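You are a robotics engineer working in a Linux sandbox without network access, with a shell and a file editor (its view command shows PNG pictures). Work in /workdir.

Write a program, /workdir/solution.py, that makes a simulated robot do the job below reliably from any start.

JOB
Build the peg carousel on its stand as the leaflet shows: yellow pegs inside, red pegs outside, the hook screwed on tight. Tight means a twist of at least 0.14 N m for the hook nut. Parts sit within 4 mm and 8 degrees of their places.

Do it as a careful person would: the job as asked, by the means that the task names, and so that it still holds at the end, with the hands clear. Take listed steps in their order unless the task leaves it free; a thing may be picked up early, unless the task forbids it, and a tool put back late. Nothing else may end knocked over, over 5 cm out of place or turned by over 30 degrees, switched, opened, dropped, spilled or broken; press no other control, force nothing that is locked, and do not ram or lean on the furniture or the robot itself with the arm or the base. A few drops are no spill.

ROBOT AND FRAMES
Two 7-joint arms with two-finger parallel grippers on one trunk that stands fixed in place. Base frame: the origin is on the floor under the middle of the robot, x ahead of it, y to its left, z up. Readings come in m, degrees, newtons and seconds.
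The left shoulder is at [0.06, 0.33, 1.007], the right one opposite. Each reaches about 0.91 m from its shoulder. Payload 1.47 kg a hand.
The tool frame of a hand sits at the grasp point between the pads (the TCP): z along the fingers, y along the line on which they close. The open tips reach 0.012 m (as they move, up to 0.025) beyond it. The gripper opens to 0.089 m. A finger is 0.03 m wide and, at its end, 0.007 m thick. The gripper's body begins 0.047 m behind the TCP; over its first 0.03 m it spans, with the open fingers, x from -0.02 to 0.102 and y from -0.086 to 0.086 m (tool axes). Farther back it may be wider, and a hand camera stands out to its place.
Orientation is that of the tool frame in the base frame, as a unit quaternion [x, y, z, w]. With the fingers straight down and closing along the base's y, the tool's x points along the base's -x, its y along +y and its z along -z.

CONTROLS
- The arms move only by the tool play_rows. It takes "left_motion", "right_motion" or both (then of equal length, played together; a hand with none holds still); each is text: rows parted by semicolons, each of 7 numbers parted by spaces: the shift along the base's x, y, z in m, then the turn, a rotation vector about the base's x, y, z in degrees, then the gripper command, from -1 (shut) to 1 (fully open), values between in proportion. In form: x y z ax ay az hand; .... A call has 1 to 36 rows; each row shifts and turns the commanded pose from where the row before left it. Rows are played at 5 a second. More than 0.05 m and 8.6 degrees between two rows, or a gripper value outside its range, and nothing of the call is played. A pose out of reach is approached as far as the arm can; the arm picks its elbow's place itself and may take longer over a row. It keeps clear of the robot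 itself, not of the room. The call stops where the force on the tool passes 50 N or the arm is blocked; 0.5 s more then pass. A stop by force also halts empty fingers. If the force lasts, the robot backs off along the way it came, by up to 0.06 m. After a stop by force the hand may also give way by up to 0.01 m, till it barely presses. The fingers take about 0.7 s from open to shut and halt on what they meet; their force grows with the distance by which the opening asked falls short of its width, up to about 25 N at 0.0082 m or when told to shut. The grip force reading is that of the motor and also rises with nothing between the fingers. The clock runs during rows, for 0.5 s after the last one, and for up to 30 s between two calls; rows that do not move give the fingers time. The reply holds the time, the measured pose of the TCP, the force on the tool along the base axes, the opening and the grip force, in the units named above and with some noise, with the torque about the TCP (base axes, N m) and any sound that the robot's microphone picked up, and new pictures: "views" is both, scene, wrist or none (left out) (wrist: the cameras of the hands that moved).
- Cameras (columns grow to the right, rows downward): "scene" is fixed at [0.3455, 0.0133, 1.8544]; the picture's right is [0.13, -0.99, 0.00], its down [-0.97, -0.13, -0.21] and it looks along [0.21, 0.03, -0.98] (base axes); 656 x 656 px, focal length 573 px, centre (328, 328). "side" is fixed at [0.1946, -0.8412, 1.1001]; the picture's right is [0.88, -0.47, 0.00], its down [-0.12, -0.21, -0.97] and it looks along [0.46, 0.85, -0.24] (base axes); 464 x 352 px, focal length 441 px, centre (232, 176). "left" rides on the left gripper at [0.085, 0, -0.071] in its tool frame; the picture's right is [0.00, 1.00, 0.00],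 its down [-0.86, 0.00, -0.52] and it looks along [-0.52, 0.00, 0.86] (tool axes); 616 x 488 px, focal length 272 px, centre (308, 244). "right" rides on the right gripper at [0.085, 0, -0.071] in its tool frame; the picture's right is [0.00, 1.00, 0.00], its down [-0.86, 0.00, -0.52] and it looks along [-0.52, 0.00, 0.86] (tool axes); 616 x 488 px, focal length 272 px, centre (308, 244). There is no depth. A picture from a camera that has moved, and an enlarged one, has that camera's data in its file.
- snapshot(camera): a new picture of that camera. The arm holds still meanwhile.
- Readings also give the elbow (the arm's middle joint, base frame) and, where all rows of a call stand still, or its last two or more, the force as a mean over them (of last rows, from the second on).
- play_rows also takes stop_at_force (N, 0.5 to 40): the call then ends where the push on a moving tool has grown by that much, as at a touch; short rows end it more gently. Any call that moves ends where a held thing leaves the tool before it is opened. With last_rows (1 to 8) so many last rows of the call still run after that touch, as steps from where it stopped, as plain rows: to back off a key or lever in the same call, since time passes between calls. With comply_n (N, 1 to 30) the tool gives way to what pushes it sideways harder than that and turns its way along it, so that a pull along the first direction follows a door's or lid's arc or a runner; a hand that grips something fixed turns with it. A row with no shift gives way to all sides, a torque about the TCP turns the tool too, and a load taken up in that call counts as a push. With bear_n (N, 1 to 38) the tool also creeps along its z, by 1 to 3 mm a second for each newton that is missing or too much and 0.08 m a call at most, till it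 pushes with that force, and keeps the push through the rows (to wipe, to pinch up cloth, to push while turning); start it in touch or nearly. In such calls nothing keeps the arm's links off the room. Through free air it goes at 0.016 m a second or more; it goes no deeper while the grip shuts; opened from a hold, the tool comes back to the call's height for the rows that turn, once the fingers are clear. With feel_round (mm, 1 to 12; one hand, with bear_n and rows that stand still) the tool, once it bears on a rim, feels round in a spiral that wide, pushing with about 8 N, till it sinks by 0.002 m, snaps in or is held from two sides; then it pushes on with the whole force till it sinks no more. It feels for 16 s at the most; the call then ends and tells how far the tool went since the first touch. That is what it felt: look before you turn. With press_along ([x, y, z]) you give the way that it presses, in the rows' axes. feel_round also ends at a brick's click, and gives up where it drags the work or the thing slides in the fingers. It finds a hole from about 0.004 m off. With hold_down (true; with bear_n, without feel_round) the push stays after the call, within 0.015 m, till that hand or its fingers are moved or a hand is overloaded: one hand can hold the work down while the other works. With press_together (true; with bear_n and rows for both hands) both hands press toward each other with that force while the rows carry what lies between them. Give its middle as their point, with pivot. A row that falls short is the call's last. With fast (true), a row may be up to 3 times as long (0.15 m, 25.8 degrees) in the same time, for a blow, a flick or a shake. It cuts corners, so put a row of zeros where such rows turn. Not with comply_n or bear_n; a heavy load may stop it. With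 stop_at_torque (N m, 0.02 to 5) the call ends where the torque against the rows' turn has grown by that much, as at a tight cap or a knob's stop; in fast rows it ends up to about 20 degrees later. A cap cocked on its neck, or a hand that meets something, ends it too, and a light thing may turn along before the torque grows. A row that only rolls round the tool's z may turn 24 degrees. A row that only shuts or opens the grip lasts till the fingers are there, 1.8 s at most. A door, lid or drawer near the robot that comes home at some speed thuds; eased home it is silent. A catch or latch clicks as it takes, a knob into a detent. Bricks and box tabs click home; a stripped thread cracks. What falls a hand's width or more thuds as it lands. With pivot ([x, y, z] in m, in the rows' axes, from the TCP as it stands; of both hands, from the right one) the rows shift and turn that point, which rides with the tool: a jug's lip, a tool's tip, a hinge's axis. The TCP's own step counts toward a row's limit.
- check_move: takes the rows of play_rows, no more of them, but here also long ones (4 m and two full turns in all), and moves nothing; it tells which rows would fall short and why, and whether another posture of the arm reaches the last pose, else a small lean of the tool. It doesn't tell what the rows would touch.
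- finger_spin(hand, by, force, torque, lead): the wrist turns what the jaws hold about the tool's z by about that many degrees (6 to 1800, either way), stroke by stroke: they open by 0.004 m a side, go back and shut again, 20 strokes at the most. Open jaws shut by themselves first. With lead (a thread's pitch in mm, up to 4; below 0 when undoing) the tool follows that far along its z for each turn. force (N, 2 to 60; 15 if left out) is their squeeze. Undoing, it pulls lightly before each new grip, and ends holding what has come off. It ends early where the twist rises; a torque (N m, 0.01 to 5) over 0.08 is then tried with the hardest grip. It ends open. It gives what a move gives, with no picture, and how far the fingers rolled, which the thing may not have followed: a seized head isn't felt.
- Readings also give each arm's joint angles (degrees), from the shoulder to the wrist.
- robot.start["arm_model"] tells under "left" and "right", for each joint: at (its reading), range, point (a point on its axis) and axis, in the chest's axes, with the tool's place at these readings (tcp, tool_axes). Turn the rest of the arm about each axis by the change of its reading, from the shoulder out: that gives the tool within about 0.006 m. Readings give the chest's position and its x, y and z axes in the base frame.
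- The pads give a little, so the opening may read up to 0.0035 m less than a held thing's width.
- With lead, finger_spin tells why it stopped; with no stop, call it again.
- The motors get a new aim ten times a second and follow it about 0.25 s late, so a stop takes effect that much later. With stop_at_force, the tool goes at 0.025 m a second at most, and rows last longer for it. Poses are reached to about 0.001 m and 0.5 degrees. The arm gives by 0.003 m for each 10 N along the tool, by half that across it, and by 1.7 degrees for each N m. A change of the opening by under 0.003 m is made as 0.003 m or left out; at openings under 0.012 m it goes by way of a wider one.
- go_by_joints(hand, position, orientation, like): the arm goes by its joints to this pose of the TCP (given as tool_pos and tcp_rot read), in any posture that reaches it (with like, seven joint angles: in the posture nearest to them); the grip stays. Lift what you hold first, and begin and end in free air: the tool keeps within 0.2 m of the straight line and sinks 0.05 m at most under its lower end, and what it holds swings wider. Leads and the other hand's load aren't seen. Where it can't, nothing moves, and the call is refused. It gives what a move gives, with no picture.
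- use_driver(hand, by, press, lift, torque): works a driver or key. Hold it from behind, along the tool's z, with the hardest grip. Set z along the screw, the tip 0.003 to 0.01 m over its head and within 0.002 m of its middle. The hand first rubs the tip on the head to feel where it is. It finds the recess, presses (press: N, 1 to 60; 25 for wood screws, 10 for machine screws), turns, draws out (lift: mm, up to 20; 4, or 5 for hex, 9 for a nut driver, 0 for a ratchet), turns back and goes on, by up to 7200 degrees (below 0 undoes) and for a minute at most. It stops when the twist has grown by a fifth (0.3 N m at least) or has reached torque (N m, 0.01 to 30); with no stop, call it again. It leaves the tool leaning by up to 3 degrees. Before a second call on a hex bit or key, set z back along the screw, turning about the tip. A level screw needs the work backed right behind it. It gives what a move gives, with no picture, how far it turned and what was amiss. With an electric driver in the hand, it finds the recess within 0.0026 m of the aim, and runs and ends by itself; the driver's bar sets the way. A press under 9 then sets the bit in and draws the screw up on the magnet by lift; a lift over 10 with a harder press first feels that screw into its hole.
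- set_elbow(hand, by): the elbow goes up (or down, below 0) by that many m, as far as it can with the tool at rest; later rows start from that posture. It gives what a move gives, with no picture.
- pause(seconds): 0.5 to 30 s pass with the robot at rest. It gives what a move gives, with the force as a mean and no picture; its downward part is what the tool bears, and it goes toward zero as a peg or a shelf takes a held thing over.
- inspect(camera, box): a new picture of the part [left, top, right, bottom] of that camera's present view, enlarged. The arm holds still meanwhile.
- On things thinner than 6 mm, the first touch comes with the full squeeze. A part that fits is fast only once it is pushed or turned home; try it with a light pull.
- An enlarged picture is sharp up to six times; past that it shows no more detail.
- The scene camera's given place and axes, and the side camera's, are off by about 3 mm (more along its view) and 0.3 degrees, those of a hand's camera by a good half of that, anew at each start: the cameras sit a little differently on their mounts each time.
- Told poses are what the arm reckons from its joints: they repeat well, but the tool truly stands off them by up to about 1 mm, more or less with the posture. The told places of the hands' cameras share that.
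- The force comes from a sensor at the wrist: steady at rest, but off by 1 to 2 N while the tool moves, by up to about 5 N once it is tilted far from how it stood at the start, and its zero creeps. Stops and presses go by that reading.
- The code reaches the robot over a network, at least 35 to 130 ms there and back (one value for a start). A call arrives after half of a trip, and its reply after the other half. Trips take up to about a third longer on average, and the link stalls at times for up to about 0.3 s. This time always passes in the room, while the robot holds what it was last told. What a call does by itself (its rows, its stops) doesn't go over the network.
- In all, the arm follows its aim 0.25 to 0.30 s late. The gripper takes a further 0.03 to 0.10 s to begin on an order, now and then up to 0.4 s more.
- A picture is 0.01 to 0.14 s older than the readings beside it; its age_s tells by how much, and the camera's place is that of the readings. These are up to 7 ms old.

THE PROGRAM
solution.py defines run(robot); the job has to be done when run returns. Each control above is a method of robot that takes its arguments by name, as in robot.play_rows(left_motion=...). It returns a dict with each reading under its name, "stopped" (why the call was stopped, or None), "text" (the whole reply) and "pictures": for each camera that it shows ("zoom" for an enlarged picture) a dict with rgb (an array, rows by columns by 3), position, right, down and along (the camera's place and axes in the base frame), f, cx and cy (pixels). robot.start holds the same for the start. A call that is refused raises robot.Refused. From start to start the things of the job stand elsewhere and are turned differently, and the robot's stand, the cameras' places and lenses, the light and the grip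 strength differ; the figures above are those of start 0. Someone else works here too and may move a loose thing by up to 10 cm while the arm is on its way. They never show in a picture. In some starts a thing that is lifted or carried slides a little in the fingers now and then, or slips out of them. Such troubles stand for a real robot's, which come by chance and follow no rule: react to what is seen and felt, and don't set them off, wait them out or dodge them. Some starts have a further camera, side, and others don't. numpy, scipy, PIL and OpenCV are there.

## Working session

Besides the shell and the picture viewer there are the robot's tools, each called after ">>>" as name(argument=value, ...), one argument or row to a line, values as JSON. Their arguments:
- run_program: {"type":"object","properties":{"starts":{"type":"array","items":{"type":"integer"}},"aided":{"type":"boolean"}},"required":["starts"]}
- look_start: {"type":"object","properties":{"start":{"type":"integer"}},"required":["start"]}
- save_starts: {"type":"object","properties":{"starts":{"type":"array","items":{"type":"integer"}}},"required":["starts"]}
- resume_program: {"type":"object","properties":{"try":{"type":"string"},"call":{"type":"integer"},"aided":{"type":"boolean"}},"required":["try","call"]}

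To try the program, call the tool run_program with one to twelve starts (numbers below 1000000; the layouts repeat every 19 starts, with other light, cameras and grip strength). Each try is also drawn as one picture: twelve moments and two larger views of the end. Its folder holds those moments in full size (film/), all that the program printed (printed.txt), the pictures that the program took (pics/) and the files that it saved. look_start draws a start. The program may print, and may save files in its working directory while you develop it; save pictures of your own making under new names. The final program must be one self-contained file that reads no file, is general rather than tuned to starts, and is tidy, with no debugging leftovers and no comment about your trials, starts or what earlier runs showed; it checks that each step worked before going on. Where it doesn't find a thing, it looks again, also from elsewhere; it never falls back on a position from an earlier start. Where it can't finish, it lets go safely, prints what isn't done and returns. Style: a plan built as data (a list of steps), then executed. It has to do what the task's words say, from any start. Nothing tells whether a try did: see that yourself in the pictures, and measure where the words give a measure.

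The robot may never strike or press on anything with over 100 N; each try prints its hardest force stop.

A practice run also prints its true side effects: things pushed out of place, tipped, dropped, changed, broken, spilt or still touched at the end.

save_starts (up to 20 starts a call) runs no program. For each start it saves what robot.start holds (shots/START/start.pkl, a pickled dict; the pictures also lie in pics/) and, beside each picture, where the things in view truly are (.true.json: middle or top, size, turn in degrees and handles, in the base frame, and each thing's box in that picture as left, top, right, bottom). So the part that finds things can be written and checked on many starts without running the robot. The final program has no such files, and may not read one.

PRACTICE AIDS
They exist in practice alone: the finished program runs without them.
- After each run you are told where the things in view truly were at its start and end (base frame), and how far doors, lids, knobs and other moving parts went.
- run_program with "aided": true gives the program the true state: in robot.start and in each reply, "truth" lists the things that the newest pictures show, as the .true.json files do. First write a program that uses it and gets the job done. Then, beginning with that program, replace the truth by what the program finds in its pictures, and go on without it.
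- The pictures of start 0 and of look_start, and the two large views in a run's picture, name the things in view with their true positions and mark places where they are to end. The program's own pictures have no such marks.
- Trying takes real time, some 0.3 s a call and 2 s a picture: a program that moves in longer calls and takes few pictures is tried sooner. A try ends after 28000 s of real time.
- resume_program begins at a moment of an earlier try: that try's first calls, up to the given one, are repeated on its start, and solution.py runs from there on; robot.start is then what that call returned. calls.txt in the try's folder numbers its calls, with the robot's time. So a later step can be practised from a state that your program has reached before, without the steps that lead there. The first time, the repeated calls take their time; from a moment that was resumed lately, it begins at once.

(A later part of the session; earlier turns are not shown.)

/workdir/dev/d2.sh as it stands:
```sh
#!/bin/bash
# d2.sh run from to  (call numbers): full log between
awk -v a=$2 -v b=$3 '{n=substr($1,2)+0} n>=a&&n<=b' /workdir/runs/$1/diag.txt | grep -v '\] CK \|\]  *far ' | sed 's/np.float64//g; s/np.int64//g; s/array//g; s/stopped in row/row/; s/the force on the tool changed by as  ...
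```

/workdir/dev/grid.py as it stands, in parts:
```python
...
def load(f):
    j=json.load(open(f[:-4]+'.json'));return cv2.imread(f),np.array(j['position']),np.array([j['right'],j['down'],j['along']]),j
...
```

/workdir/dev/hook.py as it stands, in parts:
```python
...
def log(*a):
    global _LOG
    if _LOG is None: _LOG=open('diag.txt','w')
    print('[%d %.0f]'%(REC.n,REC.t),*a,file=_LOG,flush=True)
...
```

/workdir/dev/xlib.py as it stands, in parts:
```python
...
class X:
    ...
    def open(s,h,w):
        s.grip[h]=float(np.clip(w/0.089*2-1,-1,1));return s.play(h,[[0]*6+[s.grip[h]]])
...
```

View /workdir/dev/m1.png

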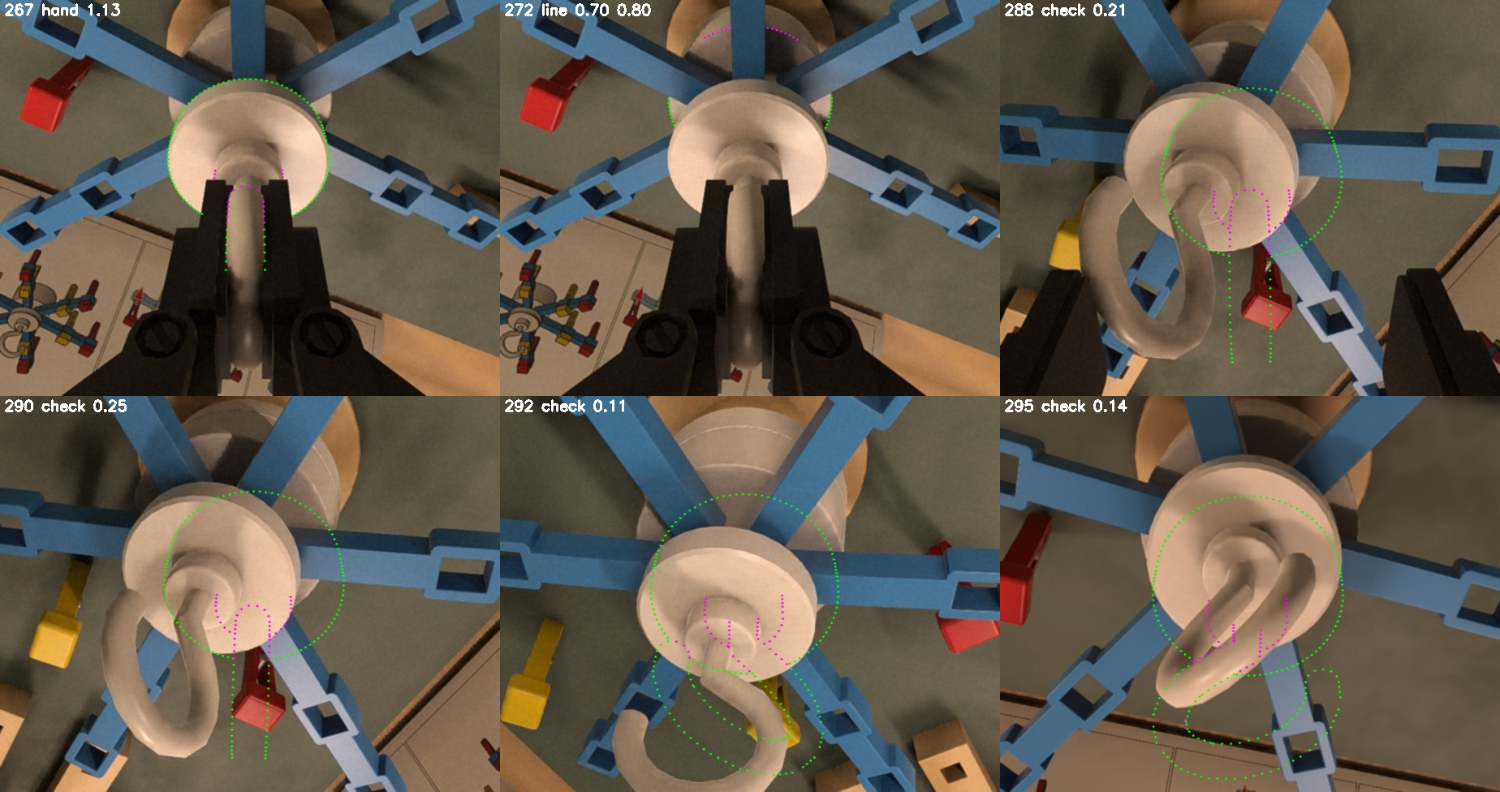

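```bash
cd /workdir && cat src/70_site.py src/90_run.py; dev/d2.sh 039_start22 297 310 200
```

```text
# ---------------------------------------------------------------- what is where

LOOSE_LAYER = 0.065


class Site:
    """The robot at the bench, with what it knows of the loose parts and of the carousel so far."""

    def __init__(self, robot):
        self.rig = Rig(robot)
        self.hands = list(self.rig.hands.values())
        self.bench, self.loose, self.missed = None, [], self.rig.missed
        self.surveys = self.setbacks = 0
        self.hub = Seat(HUBS, None, np.eye(4))
        self.arm_seats = arms = [Seat(ARMS, self.hub, slot) for slot in SLOTS]
        self.groups = {"every other slot": arms[::2], "the slots between": arms[1::2],
                       "the stud": [Seat(HOOKS, self.hub, pose(None, (0, 0, 0.012)))],
                       "the inner holes": [Seat(YELLOW_PEGS, arm, pose(None, (0.054, 0, 0.012))) for arm in arms],
                       "the outer holes": [Seat(RED_PEGS, arm, pose(None, (0.100, 0, 0.012))) for arm in arms]}
        self.seats = [seat for group in self.groups.values() for seat in group]

    @property
    def parts(self):
        return self.loose + [seat.part for seat in self.seats if seat.part]

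    @property
    def spokes(self):
        """Points that span the carousel's arms."""
        return carry(self.bench.hub, prism(circle(130, 12), [12]) * MM)

    def others(self, *parts):
        """All known bodies but these parts."""
        left_out = [part.kind.shape for part in parts if part.kind is HUBS]
        return [body for body in self.bench.bodies if body[0] not in left_out] + [p.body for p in self.parts if p not in parts]

    def clutter(self, *without):
        return Clutter(self.others(*without), self.bench.ground)

    def airspace(self, hand):
        """What a travelling hand keeps clear of: also the other hand and any part that is not where it was."""
        load = [hand.other.load.body] if hand.other.load else []
        return Clutter(self.others() + hand.other.bodies + load, lambda points: self.bench.ground(points) + LOOSE_LAYER)

    def go(self, hand, goal, opening=None):
        """Travels to the goal; where no straight way suits the arm, by way of its rest."""
        if hand.route(goal, self.airspace(hand)) is None:
            self.retire(hand)
            above = raised(goal, max(0, self.bench.mat[2, 3] + 0.27 - goal[2, 3]))
            if hand.route(goal, self.airspace(hand)) is None and np.isfinite(hand.chain.solve(above[None], 3)[1][0]):
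                hand.swing(above)
        hand.travel(goal, self.airspace(hand), opening)

    def retire(self, hand):
        """Takes a hand to its rest, where it hides nothing and is in nobody's way."""
        if np.linalg.norm(hand.tool[:3, 3] - hand.rest[:3, 3]) < 0.01:
            return
        if self.bench and hand.route(hand.rest, self.airspace(hand)):
            hand.travel(hand.rest, self.airspace(hand))
        elif self.bench:
            hand.move(raised(hand.tool, max(0.0, self.bench.mat[2, 3] + 0.27 - hand.tool[2, 3])))
        if abs(hand.reading("joint angles") - hand.chain.solve(hand.rest[None])[0][0]).max() > 25 and not hand.swing(hand.rest):
            hand.move(pose(hand.tool[:3, :3], blend(hand.tool, hand.rest, 0.5)[:3, 3]))
            hand.swing(hand.rest)

    def watch(self, hand, target, azimuth, elevation, distance):
        """Brings the hand's camera to look at the target; tells whether it could."""
        self.retire(hand.other)
        goal = hand.vantage(target, way(side_of(hand.name) * azimuth, elevation), distance, self.airspace(hand))
        if goal is not None:
            with suppress(Setback):
                self.go(hand, goal, FULL_OPENING)
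                return True
        return False

    def find_bench(self):
        """Finds the hub and the mat, and on them and on the finger pads how the cameras sit."""
        if self.hub.part:
            return
        cameras = [self.rig.scene, *(hand.camera for hand in self.hands)]
        for camera in cameras:
            camera.mount.offset = np.eye(4)
        for camera in cameras[:1] + cameras:
            view = camera.take(camera.whole().centre, 1)
            hub, likeness = spot(HUB_FACE, "light", view, (0.62, 0, 0.82), (0.25, 0.35), range(0, 60, 6))
            if likeness > 0.55:
                break
        else:
            raise Setback("the hub is not in sight")
        mat = spot(BARE_MAT, "mat", view, hub[:3, 3] - UP * HUB_HEIGHT, (0.1, 0.1), np.arange(-6, 7, 1.5))[0]
        self.bench = Bench(hub, mat)
        wide, close = [view], self.rig.scene.look(carry(hub, HUB.corners))
        for hand, (azimuth, elevation, distance) in itertools.product(self.hands, ((170, 62, 0.33), (110, 55, 0.19))):
            if self.watch(hand, hub[:3, 3], azimuth - 15 * (self.setbacks % 3), elevation, distance):
                wide.append(hand.camera.take(hand.camera.whole().centre, 1))
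                close += hand.camera.look(carry(hub, HUB.corners), 0.004)
        for view in wide[::-1]:
            view.balance(self.bench.grid(range(-150, 151, 20), range(-420, 421, 20)))
        self.bench = measured_bench(self.bench, close, wide, [view for view in wide if view.mount is not cameras[0].mount])
        self.hub.part = Part(HUBS, self.bench.hub)

    def refit(self, part, views, reaches=(2, 1, 0, 0), **options):
        """Measures a known part anew; tells whether the views bear it out."""
        found = fit(part.kind.shape, part.kind.colour, part.pose, views, self.others(part), reaches, **options)
        part.score = found.score
        if found.score > 0.4:
            part.pose = found.pose
        return found.score > 0.4

    def about_hub(self, degrees):
        axis = pose(None, self.bench.hub[:3, 3])
        return axis @ pose(turn(degrees)) @ inverse(axis)

    def follow(self, part, found):
        """Notes how the carousel has turned on its stand, or shifted by more than a camera errs, from one part of it."""
        shift = (found - part.pose)[:3, 3] * (1, 1, 0)
        shift *= part.kind is HUBS and np.linalg.norm(shift) > 3 * MM
        moved = shifted(self.about_hub(heading(found[:3, 0] @ part.pose[:3, :3])), shift)
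        self.bench = Bench(shifted(self.bench.hub, shift), self.bench.mat)
        for seat in (self.hub, *self.seats):
            if seat.part:
                seat.part.pose = moved @ seat.part.pose

    def sight(self, host, views, loads):
        """The fit of the hub or of one of its arms; if it is sure, the carousel is taken to be where it shows it."""
        prior, fits = stiffness(1.5 * MM, (0.7, 1, 2) if host.kind is ARMS else (0.2, 0.2, 2)), []
        for wide, yaw in itertools.product(((), (7, 5, 4)), (0, 2.5, -2.5, 5, -5)):
            fits.append(fit(host.kind.shape, host.kind.colour, self.about_hub(yaw) @ host.pose, views,
                            self.others(host) + loads, (*wide, 3, 2, 1, 0, 0, 0), prior, doubt=0.1 * MM))
            if fits[-1].score > 0.75 or fits[-1].expected < 35:
                break
        best = max(fits, key=lambda f: f.score)
        log("   host", [round(f.score, 2) for f in fits], best.expected, tw(host.pose, best.pose))
        if best.sure:
            self.follow(host, best.pose)
        return best

    def tipped(self, toward, degrees):
        """The hub's pose when the carousel has tipped toward a point, over the rim on which it stands."""
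        hub = self.hub.part.pose
        out = unit((toward - hub[:3, 3]) * (1, 1, 0))
        rim = pose(None, hub[:3, 3] + 0.02 * out - 0.035 * UP)
        return rim @ pose(spin(np.cross(UP, out) * np.radians(degrees))) @ inverse(rim) @ hub

    def sight_carousel(self, hand):
        """The hub's pose as the hand's camera has its six arms, fitted as one, if it makes them out."""
        views, hub = hand.camera.look(self.spokes), self.hub.part.pose
        others = self.others(*(seat.part for seat in self.arm_seats))
        guesses = [self.about_hub(yaw) @ hub for yaw in (0, -4, 4)] + [self.tipped(seat.pose[:3, 3], 6) for seat in self.arm_seats]
        fits = [fit(STAR, "blue", T, views, others, (10, 7, 5, 4, 3, 2, 1, 1, 0, 0), stiffness(3 * MM, 3), doubt=0.1 * MM) for T in guesses]
        best = max(fits, key=lambda f: f.merit)
        log("   star", [round(f.score, 2) for f in fits], best.expected, tw(self.hub.part.pose, best.pose))
        _FITS.append((STAR, best, others)); shot("star")
        return best.pose if best.score > 0.25 and best.expected > 300 else None

    def glance(self, hand):
        """A picture of the carousel past the hand's load."""
        view = hand.camera.look(self.spokes)[0]
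        view.blockers.append(hand.load.body)
        return view

    def moved_share(self, before, after, moved):
        """How much of the way to another pose of its hub the carousel has gone between two glances; NaN if unseen."""
        hub, seated = self.hub.part.pose, [seat.part for seat in self.seats if seat.part]
        points = np.vstack([visible_edges(*part.body, before, self.others(part), 2)[0] for part in seated])
        points = (points[:, None] + np.vstack([np.eye(3), -np.eye(3)]) * MM).reshape(-1, 3)
        shares = np.linspace(0, 1, 5)
        places = [carry(blend(hub, moved, share) @ inverse(hub), points) for share in shares]
        seen = after.shows(places[0]) & after.shows(places[-1])
        if seen.sum() < 100:
            return np.nan

        def colours(view, at):
            return sample(cv2.GaussianBlur(view.rgb, (0, 0), 1.5), view.project(at[seen])[0][None])

        unlike = [abs(colours(after, at) - colours(before, points)).mean() for at in places]
        log("   unlike", np.round(unlike, 1), seen.sum())
        return shares[np.argmin(unlike)]

    def lacking(self, kind):
        return kind.count - sum(part.kind is kind for part in self.parts)

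    def look_around(self, point):
        """Pictures of the table about a point, from three sides."""
        hand = self.rig.hands["left" if point[1] > 0 else "right"]
        ring = carry(pose(None, point), box(range(-240, 241, 30), range(-270, 271, 30), (0, 60)) * MM)
        ring = ring[self.bench.over_table(ring) & ~self.bench.by_leaflet(ring)]
        views = []
        for azimuth, elevation in ((100, 50), (175, 62), (-100, 50)):
            if self.watch(hand, point, azimuth + 25 * ((self.surveys + 1) % 3 - 1), elevation, 0.36):
                views += hand.camera.look(ring, tiles=2)
        return views

    def survey(self):
        """Checks the known loose parts from above, and looks around until all the others are found."""
        for hand in self.hands:
            self.retire(hand)
        above = self.rig.scene.look(self.bench.grid(range(-207, 231, 40), range(-510, 511, 40), (-9, 60)), tiles=3)
        steady = stiffness(0.5 * MM, 0.5)
        for part in list(self.loose):
            seen = fit(part.kind.shape, part.kind.colour, part.pose, above, self.others(part), (2, 1, 0, 0), steady)
            if seen.expected > 15 and seen.score < 0.45:
                self.lose(part)
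        halves, ends = list(self.bench.grid([0], (270, -270))), list(self.bench.grid((-90, 90), (100, -100)))
        missed = [np.r_[point[:2].clip(halves[1][:2] - 0.13, halves[0][:2] + 0.13), halves[0][2]] for point in self.missed]
        views = list(above)
        for points in (missed[:2], halves, None, ends[:2], ends[2:]):
            doubtful = [part for part in self.loose if part.score < SURE]
            if not doubtful and not any(map(self.lacking, KINDS)):
                break
            points = [part.middle for part in doubtful[:2]] if points is None else points
            views += [view for point in points for view in self.look_around(point)]
            if points:
                self.search(views)
        self.missed.clear()
        self.surveys += 1
        if any(map(self.lacking, KINDS)) and self.setbacks < 2:
            raise Setback("not all the parts are in sight")

    def search(self, views):
        self.loose = [part for part in self.loose if part.score >= SURE]
        found = []
        for kind in filter(self.lacking, KINDS):
            found += find_parts(kind, views, self.bench, self.others())[:self.lacking(kind)]
            self.loose += [part for part in found if part.kind is kind]
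        for part in found:
            self.refit(part, views)
        for part, seat in itertools.product(found, self.seats):
            if seat.kind is part.kind and not seat.part and np.less(seat.misfit(part.pose), (5 * MM, 25 * MM, 12)).all():
                seat.part = part
                self.loose.remove(part)

    def lose(self, part):
        """Forgets where a part is, but not where to look for it first."""
        self.missed.append(part.middle)
        self.loose = [other for other in self.loose if other is not part]


# ---------------------------------------------------------------- the plan

PLAN = [
    ("find the hub on its stand", Job.find_bench),
    ("set three arms into every other slot", Job.fill, "every other slot"),
    ("set three arms into the slots between", Job.fill, "the slots between"),
    ("start the hook on the stud", Job.fill, "the stud"),
    ("screw the hook tight", Job.tighten),
    ("see that the carousel sits level", Job.level),
    ("press the yellow pegs into the inner holes", Job.fill, "the inner holes"),
    ("press the red pegs into the outer holes", Job.fill, "the outer holes"),
    ("see that the carousel still sits level", Job.level),
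    ("look the carousel over with the hands clear", Job.look_over),
]
SETBACKS_IN_A_ROW, SETBACKS_IN_ALL = 8, 40


def run(robot):
    """Works through the plan. After a setback it goes through it again, and the steps skip what is done."""
    job, reached = Job(robot), 0
    for _ in range(SETBACKS_IN_ALL):
        try:
            job.empty_hands()
            job.level()
            for number, (_, step, *arguments) in enumerate(PLAN):
                step(job, *arguments)
                reached = max(reached, number + 1)
            print("The carousel is built.")
            return
        except (Setback, robot.Refused) as setback:
            print(f"Setback: {setback}.")
            job.setbacks += 1
            if job.setbacks >= SETBACKS_IN_A_ROW:
                break
    with suppress(Setback, robot.Refused):
        job.empty_hands()
    print("Not done: " + "; ".join(name for name, *_ in PLAN[reached:]) + ".")
297 level
299 star [0.22, 0.22, 0.25, 0.14, 0.15, 0.33, 0.59, 0.28, 0.08] 982 [ -7.9 0.3 3.7 -1.2 -11.5 1.5]
305 press -7.0 [-6.2, -2.4] [0.1 1. 2.5 4.3]
309 star [0.57, 0.57, 0.57, 0.53, 0.54, 0.54, 0.55, 0.56, 0.55] 876 [ 0.4 0.4 0.1 0.3 -0.2 -0.3]
309 bench [0.5801 0.04 0.8185] [29.9 0. 0. ] [-0.0198 0.0002 -0.069 ]
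```

```bash
cd /workdir && cat src/62_kinds.py; sed -n 1,248p src/50_robot.py | sed -n 95,248p
```

```text
# ---------------------------------------------------------------- the parts and how to grip them

@dataclass(eq=False)
class Grip:
    """A part's pose in the tool frame and, in that frame, the middle of the pads' touch.

    Grips of one family differ only in the pads' offset from the bite.
    """
    pose: np.ndarray
    width: int
    touch: np.ndarray = (0, 0, 0.018)
    cost: float = 0.0
    family: tuple = ()
    offset: tuple = ()


@lru_cache(None)
def grips_on(shape, bites):
    """All grips on bites given as (centre, closing axis, width, cost), with the cost of a small contact added."""
    pad = box(np.arange(-14.25, 15, 1.5), [0], np.arange(-0.75, -38, -1.5)) * MM
    grips = []
    for (centre, axis, width, cost), flip, pitch in itertools.product(bites, (1, -1), range(0, 360, 15)):
        y = flip * np.array(axis, float)
        z = spin(y * np.radians(pitch)) @ (-UP if abs(y[2]) < 0.5 else np.array([1.0, 0, 0]))
        R, tip = np.column_stack([np.cross(y, z), y, z]), finger_tip(width)
        for side, reach in itertools.product((0, -7, 7, -12, 12), (1.5, 4.5, 9, 18)):
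            tool = pose(R, (centre - R @ (side, 0, tip - reach)) * MM)
            faces = [carry(tool, pad + np.array([0, sign * (width / 2 - 0.7), tip]) * MM) for sign in (1, -1)]
            patch = pad[np.maximum(*map(shape.distance, faces)) < 0][:, ::2] / MM
            if len(patch) > 9 and gripper_shape(width + 2).distance(within(tool, shape.cloud)).min() > 0.3 * MM:
                narrow, long = np.sqrt(np.linalg.eigvalsh(np.cov(patch.T)).clip(0))
                poor = 2 * ramp(narrow, 3, 1) + 1.5 * ramp(long, 5, 2) + ramp(len(patch), 70, 12) + abs(side) / 60
                touch = np.array([patch[:, 0].mean(), 0, patch[:, 1].mean() + tip]) * MM
                grips.append(Grip(inverse(tool), width, touch, cost + poor, (centre, axis, flip, pitch), (side, reach)))
    return grips


@dataclass(eq=False)
class Kind:
    """A sort of part. Lookalikes are turns that change its looks little, twins those that suit its seat as well.

    Entry is how far it goes into its seat, slack how far above that the fingers may let go, crown where to press.
    """
    name: str
    shape: Shape
    colour: str
    count: int = 1
    bites: tuple = ()
    lookalikes: tuple = ()
    entry: float = 0.0
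    slack: float = 0.0
    twins: tuple = (np.eye(4),)
    crown: tuple = (-0.002, 0, 0.012)

    @property
    def grips(self):
        return grips_on(self.shape, self.bites)


@dataclass(eq=False)
class Part:
    kind: Kind
    pose: np.ndarray
    score: float = 1.0

    @property
    def body(self):
        return self.kind.shape, self.pose

    @property
    def middle(self):
        return carry(self.pose, self.kind.shape.middle)

    @property
    def corners(self):
        return carry(self.pose, self.kind.shape.corners)

    @property
    def outline(self):
        return carry(self.pose, self.kind.shape.edges[0])


@dataclass(eq=False)
class Seat:
    """The place of a part on its host, which is the seat of another part."""
    kind: Kind
    host: object
    offset: np.ndarray
    part: Part = None
    home: bool = False

    @property
    def pose(self):
        return (self.host.part.pose if self.host.part else self.host.pose) @ self.offset

    def misfit(self, T, place=None):
        """How far a part at pose T is beside this seat's axis, how high above the seat, and by how many degrees askew."""
        place = self.pose if place is None else place
        x, y, z = within(place, T[:3, 3])
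        askew = lean(T[:3, 2]) if self.kind is HOOKS else min(degrees_between(place @ twin, T) for twin in self.kind.twins)
        return np.hypot(x, y), z, askew


X, Y, Z = (1, 0, 0), (0, 1, 0), (0, 0, 1)
ARM_BITES = (((12, 0, 6), Y, 12, 0.0), ((25, 0, 6), Y, 12, 0.1), ((54, 0, 6), Y, 19, 0.4), ((100, 0, 6), Y, 19, 0.8),
             ((25, 0, 6), Z, 12, 0.3), ((54, 0, 6), Z, 12, 0.3), ((77, 0, 6), Z, 12, 0.3), ((100, 0, 6), Z, 12, 0.6),
             ((0, 0, -9), X, 12, 1.0), ((0, 2, -12), X, 12, 1.0), ((0, -2, -12), X, 12, 1.0))
PEG_BITES = (((0, 0, 5.5), Y, 16, 0.0), ((0, 0, 5.5), X, 20, 0.2), ((0, 0, -20), Y, 9, 0.3), ((0, 0, -36), Y, 9, 0.3),
             ((0, 0, -42), X, 10, 0.3), ((0, 0, -19.5), Z, 61, 0.5))
HOOK_BITES = (((0, 0, 57), Y, 8, 0.0),
              *(((0, 0, 6), tuple(turn(a)[:, 0]), 54, 0.6) for a in range(0, 180, 30)),
              *((tuple(turn(a) @ (21, 0, 6)), Z, 12, 0.0) for a in range(0, 360, 45)))
HALF_TURNS = (np.eye(4), pose(turn(180)))
EIGHTHS = tuple(pose(turn(a)) for a in range(0, 360, 45))
ROLLS = tuple(pose(turn(roll=a), (np.eye(3) - turn(roll=a)) @ UP * 0.006) for a in (90, 180, 270))
PEG_TURNS = (*EIGHTHS[1:4], *(pose(turn(a, 0, 180), UP * -0.039) for a in (0, 90)))
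HUBS = Kind("hub", HUB, "light")
ARMS = Kind("arm", ARM, "blue", 6, ARM_BITES, ROLLS, 0.020, 0.003)
HOOKS = Kind("hook", HOOK, "white", 1, HOOK_BITES, EIGHTHS[1:], 0.011, 0.003, EIGHTHS)
YELLOW_PEGS = Kind("yellow peg", PEG, "yellow", 6, PEG_BITES, PEG_TURNS, 0.050, 0.018, HALF_TURNS, (0, 0, 0.011))
RED_PEGS = Kind("red peg", PEG, "red", 6, PEG_BITES, PEG_TURNS, 0.050, 0.018, HALF_TURNS, (0, 0, 0.011))
KINDS = (ARMS, YELLOW_PEGS, RED_PEGS, HOOKS)
        rows += self.rows(poses)[len(rows):]
        for first in range(0, len(rows), 36):
            stopped = self.rig.call("play_rows", **{f"{self.name}_motion": ";".join(rows[first:first + 36])}, **options)["stopped"]
            if self.load:
                self.load.pose = self.tool @ self.grip
                if not self.holds:
                    lost, self.load = self.load, None
                    self.rig.missed.append(lost.middle)
                    raise Setback(f"the {lost.kind.name} slipped out of the fingers")
            if stopped:
                return stopped
        return None

    def move(self, *goals, step=0.02, **options):
        """Goes along straight lines through the goals."""
        path = [self.tool]
        for goal in goals:
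            path += sweep(path[-1], goal, step=step)
        return self.play(eased(path), **options)

    def home_in(self, goal):
        """Goes to a pose, and repeats what the friction of the joints has left of the way."""
        self.move(goal)
        for _ in range(3):
            left = np.linalg.norm((self.tool - goal)[:2, 3])
            if left > 5 * MM:
                raise Setback(f"the {self.name} hand does not get to its place")
            if left > 0.7 * MM:
                self.play([goal])

    @property
    def holds(self):
        """Whether the fingers, told to shut, stand on something."""
        return self.asked == 0 and self.reading("opening") > 2.5 * MM

    def seize(self, part, grip):
        """Shuts the fingers on a part, which they centre and square up."""
        self.play([], 0.0)
        found, width = self.reading("opening") / MM, grip.width
        if not max(width - 4.5, 2.5) < found < width + 2:
            self.play([], (max(width, found) + 8) * MM)
            raise Setback(f"the {part.kind.name} measured {found:.0f} mm in the fingers instead of {width}")
        off = twist_between(np.eye(4), inverse(self.tool) @ part.pose @ inverse(grip.pose))
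        self.load, self.grip = part, nudged(np.eye(4), off * (1, 0, 1, 0, 1, 0)) @ grip.pose

    def release(self, opening):
        self.load = None
        self.play([], opening * MM)

    def reaches(self, poses, margin=3):
        return np.isfinite(self.chain.solve(np.array(poses), margin)[1])

    def inward(self, T):
        return units((self.chain.shoulder - T[:3, 3]) * (1, 1, 0))

    def drawn_in(self, T):
        """The pose, brought as much nearer to the shoulder as is needed to reach it."""
        poses = [shifted(T, self.inward(T) * d) for d in np.arange(0, 0.1, 0.005)]
        return poses[self.reaches(poses, 4).argmax()]

    def withdraw(self, back, far=HOVER):
        """Moves along back; the later part may slant inward to stay within reach."""
        self.move(*(self.drawn_in(shifted(self.tool, back * far * k / 3)) for k in (1, 2, 3)), step=0.012)

    def can_follow(self, path):
        joints, awkward = self.chain.solve(np.array(path), margin=3)
        rolls = np.r_[self.reading("joint angles")[6], joints[:, 6]]
        return np.isfinite(awkward[2:]).all() and abs(np.diff(rolls)).max() < 90

    def route(self, goal, clutter, margin=0.015):
        """The lowest way to the goal, up, across and down, that the arm can follow with room to spare."""
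        start = self.tool
        ends = [(T[:3, 3], self.room(clutter, T, margin)) for T in (start, goal)]

        def clear(T):
            wanted = [np.minimum(room, 0.7 * room) - MM + 0.1 * np.linalg.norm(T[:3, 3] - end) for end, room in ends]
            return (self.room(clutter, T, margin) >= np.minimum(margin, np.minimum(*wanted))).all()

        def aloft(T, height, back):
            return shifted(T, UP * max(0, height - T[2, 3]) + back * self.inward(T))

        lowest = min(start[2, 3], goal[2, 3])
        for back, rise in itertools.product((0, 0.04, 0.1, -0.06), np.arange(0, 0.25, 0.03)):
            up, down = aloft(start, lowest + rise, back), aloft(goal, lowest + rise, back)
            for turns in (0, 1, -1):
                legs = ((start, up, 0), (up, down, turns), (down, goal, 0))
                path = [start] + [T for A, B, n in legs if A is up or not np.allclose(A, B) for T in sweep(A, B, n)]
                if self.can_follow(path):
                    if all(map(clear, path[1:])):
                        return path
                    break
        return None

    def travel(self, goal, clutter, opening=None):
        path = self.route(goal, clutter)
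        if path is None:
            raise Setback(f"the {self.name} arm has no free way")
        stopped = self.play(eased(path) + [goal], opening)
        if stopped:
            raise Setback(f"the {self.name} arm was stopped on its way: {stopped}")

    def swing(self, goal):
        """Goes by the joints into the posture that suits the goal best; tells whether it could."""
        joints = self.chain.solve(goal[None], margin=3)[0][0]
        try:
            self.rig.call("go_by_joints", hand=self.name, position=goal[:3, 3].tolist(), like=joints.tolist(),
                          orientation=Rotation.from_matrix(goal[:3, :3]).as_quat().tolist())
        except self.rig.robot.Refused:
            return False
        return True

    @property
    def rest(self):
        return pose(facing(0), self.chain.shoulder * (1, 1.55, 1) + (0.27, 0, 0))

    def vantage(self, target, way, distance, clutter):
        """A tool pose from which the camera sees the target, as nearly as may be from the given way."""
        tools = []
        for yaw, pitch in itertools.product(range(0, 360, 15), range(-30, 51, 10)):
            camera = pose(facing(yaw, pitch)) @ HAND_CAMERA
            sight = camera[:3, :3] @ unit([0, -0.1, 1])
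            tools.append((pose(facing(yaw, pitch), target - distance * sight - camera[:3, 3]), -sight @ way))
        tools, match = map(np.array, zip(*tools))
        joints, awkward = self.chain.solve(tools)
        cost = 4 * np.arccos(match.clip(-1, 1)) + awkward + abs(joints[:, 6] - self.reading("joint angles")[6]) / 400
        for k in np.argsort(cost)[:np.isfinite(cost).sum()]:
            if self.room(clutter, tools[k]).min() >= 0.015:
                return tools[k]
        return None


class Rig:
    """The robot with its latest readings, and the places where parts have gone missing."""

    def __init__(self, robot):
        self.robot, self.readings, self.missed = robot, dict(robot.start), []
        self.hands = {name: Hand(self, name) for name in HANDS}
        self.scene = Camera(self, "scene", 1.5 * MM, stiffness((3 * MM, 3 * MM, 6 * MM), 0.3))

    def call(self, control, **arguments):
        reply = getattr(self.robot, control)(**arguments)
        self.readings.update(reply)
        return reply

    def blockers(self, camera):
        """The robot's bodies that may hide things from the named camera."""
        bodies = []
        for name, hand in self.hands.items():
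            if name == camera:
                mirrored = 2 * bool(hand.load)  # the pads reflect what they hold, which blurs its edges there
                bodies.append((gripper_shape(int(round(hand.reading("opening") / MM)) - mirrored, False), hand.tool))
            else:
                bodies += hand.bodies
        return bodies
```

```bash
cd /workdir && cat dev/pc.py; python - <<'E'
import pickle,numpy as np
np.set_printoptions(precision=4,suppress=True,linewidth=200)
f=open('runs/039_start22/log.pk','rb')
while True:
    try: n,name,k,rep,t=pickle.load(f)
    except EOFError: break
    if 272<=n<=289:
        rows=k.get('left_motion') or k.get('right_motion') or ''
        print(n,name,{a:b for a,b in k.items() if 'motion' not in a},len(rows.split(';')),rep.get('left_tool_pos'),rep.get('left_contact_force'),rep.get('left_torque'),rep.get('left_opening'),np.round(rep.get('left_joint angles',[0]*7)[6]),str(rep.get('stopped'))[:30])
    if n>290: break
E
```

```text
exec(open('/workdir/dev/common.py').read())
# pc.py run:n ... -> dev/m1.png of the raw pictures of these calls (log numbers)
ims=[];last=None
for a in sys.argv[1:]:
    r,n=a.split(':') if ':' in a else (r,a)
    if r!=last: L={x[0]:x for x in readlog('/workdir/runs/'+r)};last=r
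    m=max(k for k in L if k<int(n) and L[k][1]=='inspect')
    im=cv2.resize(decode(L[m][3]['pictures']['zoom'])['rgb'][...,::-1],(440,350),interpolation=cv2.INTER_AREA).copy();cv2.putText(im,'%d %s'%(m+1,L[m][2]['camera']),(5,18),0,.6,(255,255,255),2);ims.append(im)
while len(ims)%3: ims.append(ims[0]*0)
cv2.imwrite('/workdir/dev/m1.png',np.vstack([np.hstack(ims[k:k+3]) for k in range(0,len(ims),3)]))
272 play_rows {} 3 [0.5805, 0.0396, 0.9111] [-0.1, 0.4, -0.3] [-0.06, -0.01, 0.03] 0.0079 -110.0 None
273 play_rows {} 3 [0.5809, 0.0399, 0.9081] [-0.1, 0.5, -0.5] [-0.07, -0.01, 0.03] 0.0079 -110.0 None
274 play_rows {'stop_at_force': 3.5} 8 [0.5807, 0.0396, 0.9018] [-0.3, 0.6, 0.3] [-0.02, -0.03, 0.04] 0.0079 -110.0 stopped in row 8 (left hand): 
275 play_rows {'stop_at_force': 3.5} 3 [0.5812, 0.0396, 0.9019] [-0.4, 0.4, 0.2] [-0.12, -0.05, 0.03] 0.0079 -110.0 stopped in row 3 (left hand): 
276 play_rows {'stop_at_force': 3.5} 3 [0.5811, 0.0398, 0.9019] [0.2, -0.2, 0.5] [-0.07, -0.09, 0.01] 0.0079 -110.0 stopped in row 3 (left hand): 
277 play_rows {'bear_n': 3, 'stop_at_torque': 0.15} 33 [0.5802, 0.039, 0.9016] [-0.8, 0.5, 0.4] [-0.1, 0.08, 0.01] 0.0079 -176.0 None
278 inspect {'camera': 'left', 'box': [46, 33, 557, 437]} 1 None None None None 0 None
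279 play_rows {} 3 [0.5803, 0.0386, 0.9043] [-0.2, 0.1, -1.8] [-0.01, -0.03, 0.03] 0.0079 -175.0 None
280 play_rows {} 3 [0.5806, 0.0388, 0.9071] [-0.2, 0.3, -1.7] [-0.06, 0.0, 0.02] 0.0079 -175.0 None
281 inspect {'camera': 'left', 'box': [54, 36, 548, 427]} 1 None None None None 0 None
282 play_rows {'stop_at_force': 3.5} 6 [0.5805, 0.0389, 0.9016] [-0.4, 0.8, 1.4] [-0.05, 0.02, 0.03] 0.0079 -175.0 None
283 play_rows {} 1 [0.5803, 0.0388, 0.9006] [-0.2, 0.2, 0.2] [-0.03, -0.02, 0.02] 0.0221 -175.0 None
284 play_rows {} 7 [0.5799, 0.0404, 0.9252] [-0.2, 0.4, -0.2] [-0.05, -0.03, 0.03] 0.0221 -176.0 None
285 play_rows {} 5 [0.5807, 0.0405, 0.9365] [-0.1, 0.5, 0.0] [-0.07, -0.01, 0.02] 0.0221 -175.0 None
286 go_by_joints {'hand': 'left', 'position': [0.3302, 0.5115000000000001, 1.0071], 'like': [-25.3316655429213, -30.095176924385694, -7.0991075041515055, 138.02607505151116, -3.7378574606033252, 71.91421236069273, -30.3197925781794], 'orientation': [1.0, 0.0, 0.0, 6.123233995736766e-17]} 1 [0.3297, 0.5118, 1.007] [-0.1, 0.0, 0.1] [0.0, -0.01, 0.03] 0.0221 -30.0 None
287 play_rows {} 19 [0.5801, 0.038, 0.9343] [-0.4, 0.5, 3.9] [-0.07, 0.13, 0.03] 0.0624 159.0 None
288 inspect {'camera': 'left', 'box': [185, 142, 426, 333]} 1 None None None None 0 None
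289 play_rows {} 5 [0.5697, 0.0583, 0.9838] [-0.2, 0.3, -0.1] [-0.04, -0.01, 0.02] 0.0884 153.0 None
```

```bash
cd /workdir && grep -n "ROLL\b" src/*.py | head; python - <<'E'
import pickle,numpy as np
from scipy.spatial.transform import Rotation as R
np.set_printoptions(precision=4,suppress=True,linewidth=200)
f=open('runs/039_start22/log.pk','rb')
while True:
    try: n,name,k,rep,t=pickle.load(f)
    except EOFError: break
    if n==0: print([ (j['range']) for j in rep['arm_model']['left']['joints']] if 'joints' in rep['arm_model']['left'] else rep['arm_model']['left'].keys())
    if n in (276,277,285,286,287,289):
        rows=k.get('left_motion') or k.get('right_motion') or ''
        print(n,name,rep.get('left_tool_pos'),R.from_quat(rep['left_tcp_rot']).as_euler('ZYX',degrees=True).round(1),rep.get('left_joint angles'),rep['t'])
        if n in (277,287): print(rows)
    if n>290: break
E
```

```text
src/50_robot.py:7:ROLL = 135
src/66_planner.py:52:            self.rough[possible] += ramp(joints[:, 6], 25 - ROLL, 85 - ROLL) * 3
src/80_job.py:335:        angles = np.arange(0, ROLL - hand.reading("joint angles")[6], 7.5)
src/80_job.py:372:        self.go(hand, hand.drawn_in(raised(at(ring_roll(-ROLL)), 0.03)), RING_PLAY * MM)
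src/80_job.py:375:        roll = ring_roll(-ROLL - 10)
dict_keys(['at', 'range', 'point', 'axis', 'slides', 'tcp', 'tool_axes'])
276 play_rows [0.5811, 0.0398, 0.9019] [-151.6   -0.6  180. ] [0.7, 32.8, 36.4, 89.5, -20.2, 65.0, -110.2] 468.2
277 play_rows [0.5802, 0.039, 0.9016] [118.   -0.6 179.9] [-20.9, 75.1, 96.0, 84.8, -75.6, 97.7, -176.5] 471.6
-0.00021 0.00007 0.00000 0.08983 0.05401 -0.04175 -1.00000;0.00011 -0.00017 0.00000 -0.00105 -0.00229 -7.50000 -1.00000;0.00009 -0.00018 0.00000 -0.00105 -0.00229 -7.50000 -1.00000;0.00007 -0.00019 0.00000 -0.00105 -0.00229 -7.50000 -1.00000;0.00004 -0.00020 0.00000 -0.00105 -0.00229 -7.50000 -1.00000;0.00001 -0.00020 0.00000 -0.00105 -0.00229 -7.50000 -1.00000;-0.00001 -0.00020 0.00000 -0.00105 -0.00229 -7.50000 -1.00000;-0.00004 -0.00020 0.00000 -0.00105 -0.00229 -7.50000 -1.00000;-0.00006 -0.00019 0.00000 -0.00105 -0.00229 -7.50000 -1.00000;-0.00009 -0.00018 0.00000 -0.00105 -0.00229 -7.50000 -1.00000;-0.00011 -0.00017 0.00000 -0.00105 -0.00229 -7.50000 -1.00000;-0.00013 -0.00015 0.00000 -0.00105 -0.00229 -7.50000 -1.00000;-0.00015 -0.00014 0.00000 -0.00105 -0.00229 -7.50000 -1.00000;-0.00017 -0.00011 0.00000 -0.00105 -0.00229 -7.50000 -1.00000;-0.00018 -0.00009 0.00000 -0.00105 -0.00229 -7.50000 -1.00000;-0.00019 -0.00007 0.00000 -0.00105 -0.00229 -7.50000 -1.00000;-0.00020 -0.00004 0.00000 -0.00105 -0.00229 -7.50000 -1.00000;-0.00020 -0.00001 0.00000 -0.00105 -0.00229 -7.50000 -1.00000;-0.00020 0.00001 0.00000 -0.00105 -0.00229 -7.50000 -1.00000;-0.00020 0.00004 0.00000 -0.00105 -0.00229 -7.50000 -1.00000;-0.00019 0.00006 0.00000 -0.00105 -0.00229 -7.50000 -1.00000;-0.00018 0.00009 -0.00000 -0.00105 -0.00229 -7.50000 -1.00000;-0.00017 0.00011 -0.00000 -0.00105 -0.00229 -7.50000 -1.00000;-0.00015 0.00013 -0.00000 -0.00105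 -0.00229 -7.50000 -1.00000;-0.00014 0.00015 -0.00000 -0.00105 -0.00229 -7.50000 -1.00000;-0.00011 0.00017 -0.00000 -0.00105 -0.00229 -7.50000 -1.00000;-0.00009 0.00018 -0.00000 -0.00105 -0.00229 -7.50000 -1.00000;-0.00007 0.00019 -0.00000 -0.00105 -0.00229 -7.50000 -1.00000;-0.00004 0.00020 -0.00000 -0.00105 -0.00229 -7.50000 -1.00000;-0.00001 0.00020 -0.00000 -0.00105 -0.00229 -7.50000 -1.00000;0.00001 0.00020 -0.00000 -0.00105 -0.00229 -7.50000 -1.00000;0.00004 0.00020 -0.00000 -0.00105 -0.00229 -7.50000 -1.00000;0.00006 0.00019 -0.00000 -0.00105 -0.00229 -7.50000 -1.00000
285 play_rows [0.5807, 0.0405, 0.9365] [118.6  -0.6 179.9] [-15.4, 87.3, 114.5, 81.2, -91.1, 115.3, -175.3] 481.0
286 go_by_joints [0.3297, 0.5118, 1.007] [  0.    0.  179.8] [-24.4, -30.1, -8.0, 137.9, -4.0, 72.0, -30.1] 484.7
287 play_rows [0.5801, 0.038, 0.9343] [ 118.2    0.1 -179.9] [0.9, 30.8, 37.0, 86.9, -19.2, 68.8, 159.0] 489.2
0.00581 -0.01097 -0.00105 0.00533 0.01083 2.75231 -0.50562;0.01412 -0.02664 -0.00256 0.01292 0.02535 6.68418 -0.50562;0.01661 -0.03135 -0.00301 0.01520 0.02790 7.86375 -0.50562;0.01661 -0.03135 -0.00301 0.01520 0.02581 7.86375 -0.50562;0.01661 -0.03135 -0.00301 0.01520 0.02372 7.86376 -0.50562;0.01661 -0.03135 -0.00301 0.01520 0.02163 7.86377 -0.50562;0.01661 -0.03135 -0.00301 0.01520 0.01954 7.86377 -0.50562;0.01661 -0.03135 -0.00301 0.01520 0.01745 7.86378 -0.50562;0.01661 -0.03135 -0.00301 0.01520 0.01536 7.86378 -0.50562;0.01661 -0.03135 -0.00301 0.01520 0.01327 7.86379 0.39326;0.01661 -0.03135 -0.00301 0.01520 0.01118 7.86379 0.39326;0.01661 -0.03135 -0.00301 0.01520 0.00909 7.86379 0.39326;0.01661 -0.03135 -0.00301 0.01520 0.00700 7.86379 0.39326;0.01661 -0.03135 -0.00301 0.01520 0.00491 7.86379 0.39326;0.01661 -0.03135 -0.00301 0.01520 0.00282 7.86380 0.39326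;0.01407 -0.02655 -0.00713 0.01288 0.00081 6.65965 0.39326;0.00000 0.00000 -0.02019 -0.00000 -0.00000 0.00000 0.39326;0.00000 0.00000 -0.00523 0.00000 0.00000 0.00000 0.39326;0.00000 0.00000 0.00000 0.00000 0.00000 0.00000 0.39326
289 play_rows [0.5697, 0.0583, 0.9838] [120.3   9.9 179.9] [-9.5, 17.6, 40.7, 99.2, -7.5, 58.9, 152.7] 491.1
```

```bash
cd /workdir && cat src/30_kinematics.py | sed -n 1,76p; python - <<'E'
import pickle,numpy as np,glob
np.set_printoptions(precision=3,suppress=True,linewidth=200)
for d in sorted(glob.glob('runs/039_*')):
    n,name,k,rep,t=pickle.load(open(d+'/log.pk','rb'))
    o=[]
    for h in ('left','right'):
        m=rep['arm_model'][h]
        o.append((np.array(m['axis'][6])@np.array(m['tool_axes']).T).round(2).tolist());o.append((np.array(m['axis'][6])@np.array(m['tool_axes'])).round(2).tolist());o.append(m['range'][6]);o.append(m['at'][6])
    print(d,o)
E
```

```text
# ---------------------------------------------------------------- the robot's arms

def about(axis, angle, vector):
    """Vectors turned about axes that are square to them; all three may be arrays."""
    return vector * np.cos(angle)[..., None] + np.cross(axis, vector) * np.sin(angle)[..., None]


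class Chain:
    """One arm's kinematics, with its joint axes as they lie when all readings are zero."""

    SWIVELS = np.radians([5, 20, -10, 35, -25, 50])

    def __init__(self, model, chest):
        self.points, self.axes = np.array(model["point"]), units(np.array(model["axis"]))
        links = self.links(-np.array(model["at"]))
        self.tool = chest @ links[-1] @ pose(np.array(model["tool_axes"]).T, model["tcp"])
        self.points = np.array([carry(chest @ T, p) for T, p in zip(links, self.points)])
        self.axes = np.array([(chest @ T)[:3, :3] @ a for T, a in zip(links, self.axes)])
        self.sense = np.sign(self.axes.sum(1))
        self.shoulder, self.elbow, self.wrist = self.points[[0, 3, 4]]
        self.range = np.array(model["range"])
        at = self.points / MM
        limbs = ((1, at[0], at[2], 85), (2, at[2], at[3], 80), (3, at[3], at[4], 100), (5, at[4], at[6] - 97 * UP, 70))
        self.limbs = [(link, Shape([np.vstack([a + ball(radius, 45), b + ball(radius, 45)])], 12)) for link, a, b, radius in limbs]

    def links(self, joints):
        """How each link is moved away from where it lies with all readings zero."""
        T, moves = np.eye(4), []
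        for point, axis, angle in zip(self.points, self.axes, np.radians(joints)):
            R = spin(axis * angle)
            T = T @ pose(R, point - R @ point)
            moves.append(T)
        return moves

    def forward(self, joints):
        return self.links(joints)[-1] @ self.tool

    def bodies(self, joints):
        links = self.links(joints)
        return [(shape, links[link]) for link, shape in self.limbs]

    def solve(self, tools, margin=12.0):
        """Elbow-up joint angles for tool poses (n, 4, 4), and how awkward each is (inf: out of reach)."""
        upper, fore, hand = self.elbow - self.shoulder, self.wrist - self.elbow, self.tool[:3, 3] - self.wrist
        a, b = np.linalg.norm(upper), np.linalg.norm(fore)
        slant_a, slant_b = np.arctan2(upper[0], upper[2]), np.arctan2(fore[0], fore[2])
        z, tcp = tools[:, None, :3, 2], tools[:, None, :3, 3]
        swivel = -np.sign(self.shoulder[1]) * self.SWIVELS * np.ones((len(tools), 1))
        y5 = units(np.cross(tcp - hand[2] * z - self.shoulder, z)) * np.ones((len(self.SWIVELS), 1))
        for _ in range(12):
            before = y5
            line = tcp - hand[0] * np.cross(y5, z) - hand[2] * z - self.shoulder
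            fold = np.arccos(np.clip((dot(line, line) - a * a - b * b) / (2 * a * b), -1, 1))
            line = units(line)
            y3 = about(line, swivel, units(np.cross(UP, line)))
            z3 = about(y3, -slant_a - np.arctan2(b * np.sin(fold), a + b * np.cos(fold)), line)
            q4 = fold + slant_a - slant_b
            z4 = about(y3, q4, z3)
            y5 = units(y5 + 2 * units(np.cross(z4, z)))
        flip = np.where(np.cross(y3, z3)[..., 2] > 0, -1, 1)
        q1 = np.arctan2(flip * z3[..., 1], flip * z3[..., 0])
        q2 = flip * np.arccos(np.clip(z3[..., 2], -1, 1))
        y2 = np.stack([-np.sin(q1), np.cos(q1), 0 * q1], -1)
        q3, q5, q6, q7 = (np.arctan2(dot(np.cross(u, v), axis), dot(u, v)) for u, v, axis in (
            (y2, y3, z3), (y3, y5, z4), (z4, z, y5), (y5, -tools[:, None, :3, 1], z)))
        joints = np.degrees(np.stack([q1, q2, q3, q4, q5, q6, q7], -1)) * self.sense
        q4, q5, q6, q7 = np.moveaxis(abs(joints[..., 3:]), -1, 0)
        awkward = (abs(self.SWIVELS - self.SWIVELS[0]) + ramp(q4, 60, 35) + ramp(q4, 140, 160) + ramp(q5, 70, 130)
                   + 2 * ramp(q6, 40, 12) + ramp(q6, 120, 160) + 1.5 * ramp(q7, 135, 170))
        within = ((joints > self.range[:, 0] + margin) & (joints < self.range[:, 1] - margin)).all(-1)
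        within &= (q4 > 34 + margin / 2) & (q4 < 164 - margin / 2) & (joints[..., 5] > 8 + margin / 2)
        awkward[~within | (dot(before, y5) < 0.9998)] = np.inf
        rows, best = np.arange(len(tools)), awkward.argmin(1)
        return joints[rows, best], awkward[rows, best]
runs/039_start19 [[-0.0, 0.0, -1.0], [-0.0, 0.0, -1.0], [-175.0, 175.0], -138.79, [-0.0, 0.0, 1.0], [-0.0, 0.0, 1.0], [-175.0, 175.0], 135.72]
runs/039_start21 [[0.0, 0.0, -1.0], [-0.0, 0.0, -1.0], [-175.0, 175.0], -148.83, [0.0, -0.0, 1.0], [-0.0, -0.0, 1.0], [-175.0, 175.0], -139.01]
runs/039_start22 [[-0.0, 0.0, -1.0], [-0.0, 0.0, -1.0], [-175.0, 175.0], -150.3, [0.0, -0.0, 1.0], [0.0, -0.0, 1.0], [-175.0, 175.0], -137.96]
runs/039_start23 [[-0.0, 0.0, -1.0], [-0.0, 0.0, -1.0], [-175.0, 175.0], -139.41, [-0.0, -0.0, 1.0], [-0.0, -0.0, 1.0], [-175.0, 175.0], -140.02]
runs/039_start24 [[-0.0, 0.0, -1.0], [-0.0, 0.0, -1.0], [-175.0, 175.0], -155.71, [-0.0, -0.0, 1.0], [-0.0, -0.0, 1.0], [-175.0, 175.0], 137.4]
runs/039_start25 [[0.0, 0.0, -1.0], [0.0, 0.0, -1.0], [-175.0, 175.0], -140.88, [0.0, 0.0, 1.0], [0.0, 0.0, 1.0], [-175.0, 175.0], -134.27]
runs/039_start33 [[-0.0, 0.0, -1.0], [0.0, 0.0, -1.0], [-175.0, 175.0], -138.11, [-0.0, -0.0, 1.0], [-0.0, -0.0, 1.0], [-175.0, 175.0], -149.0]
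runs/039_start37 [[0.0, 0.0, -1.0], [0.0, 0.0, -1.0], [-175.0, 175.0], -150.96, [0.0, 0.0, 1.0], [0.0, 0.0, 1.0], [-175.0, 175.0], -145.06]
```

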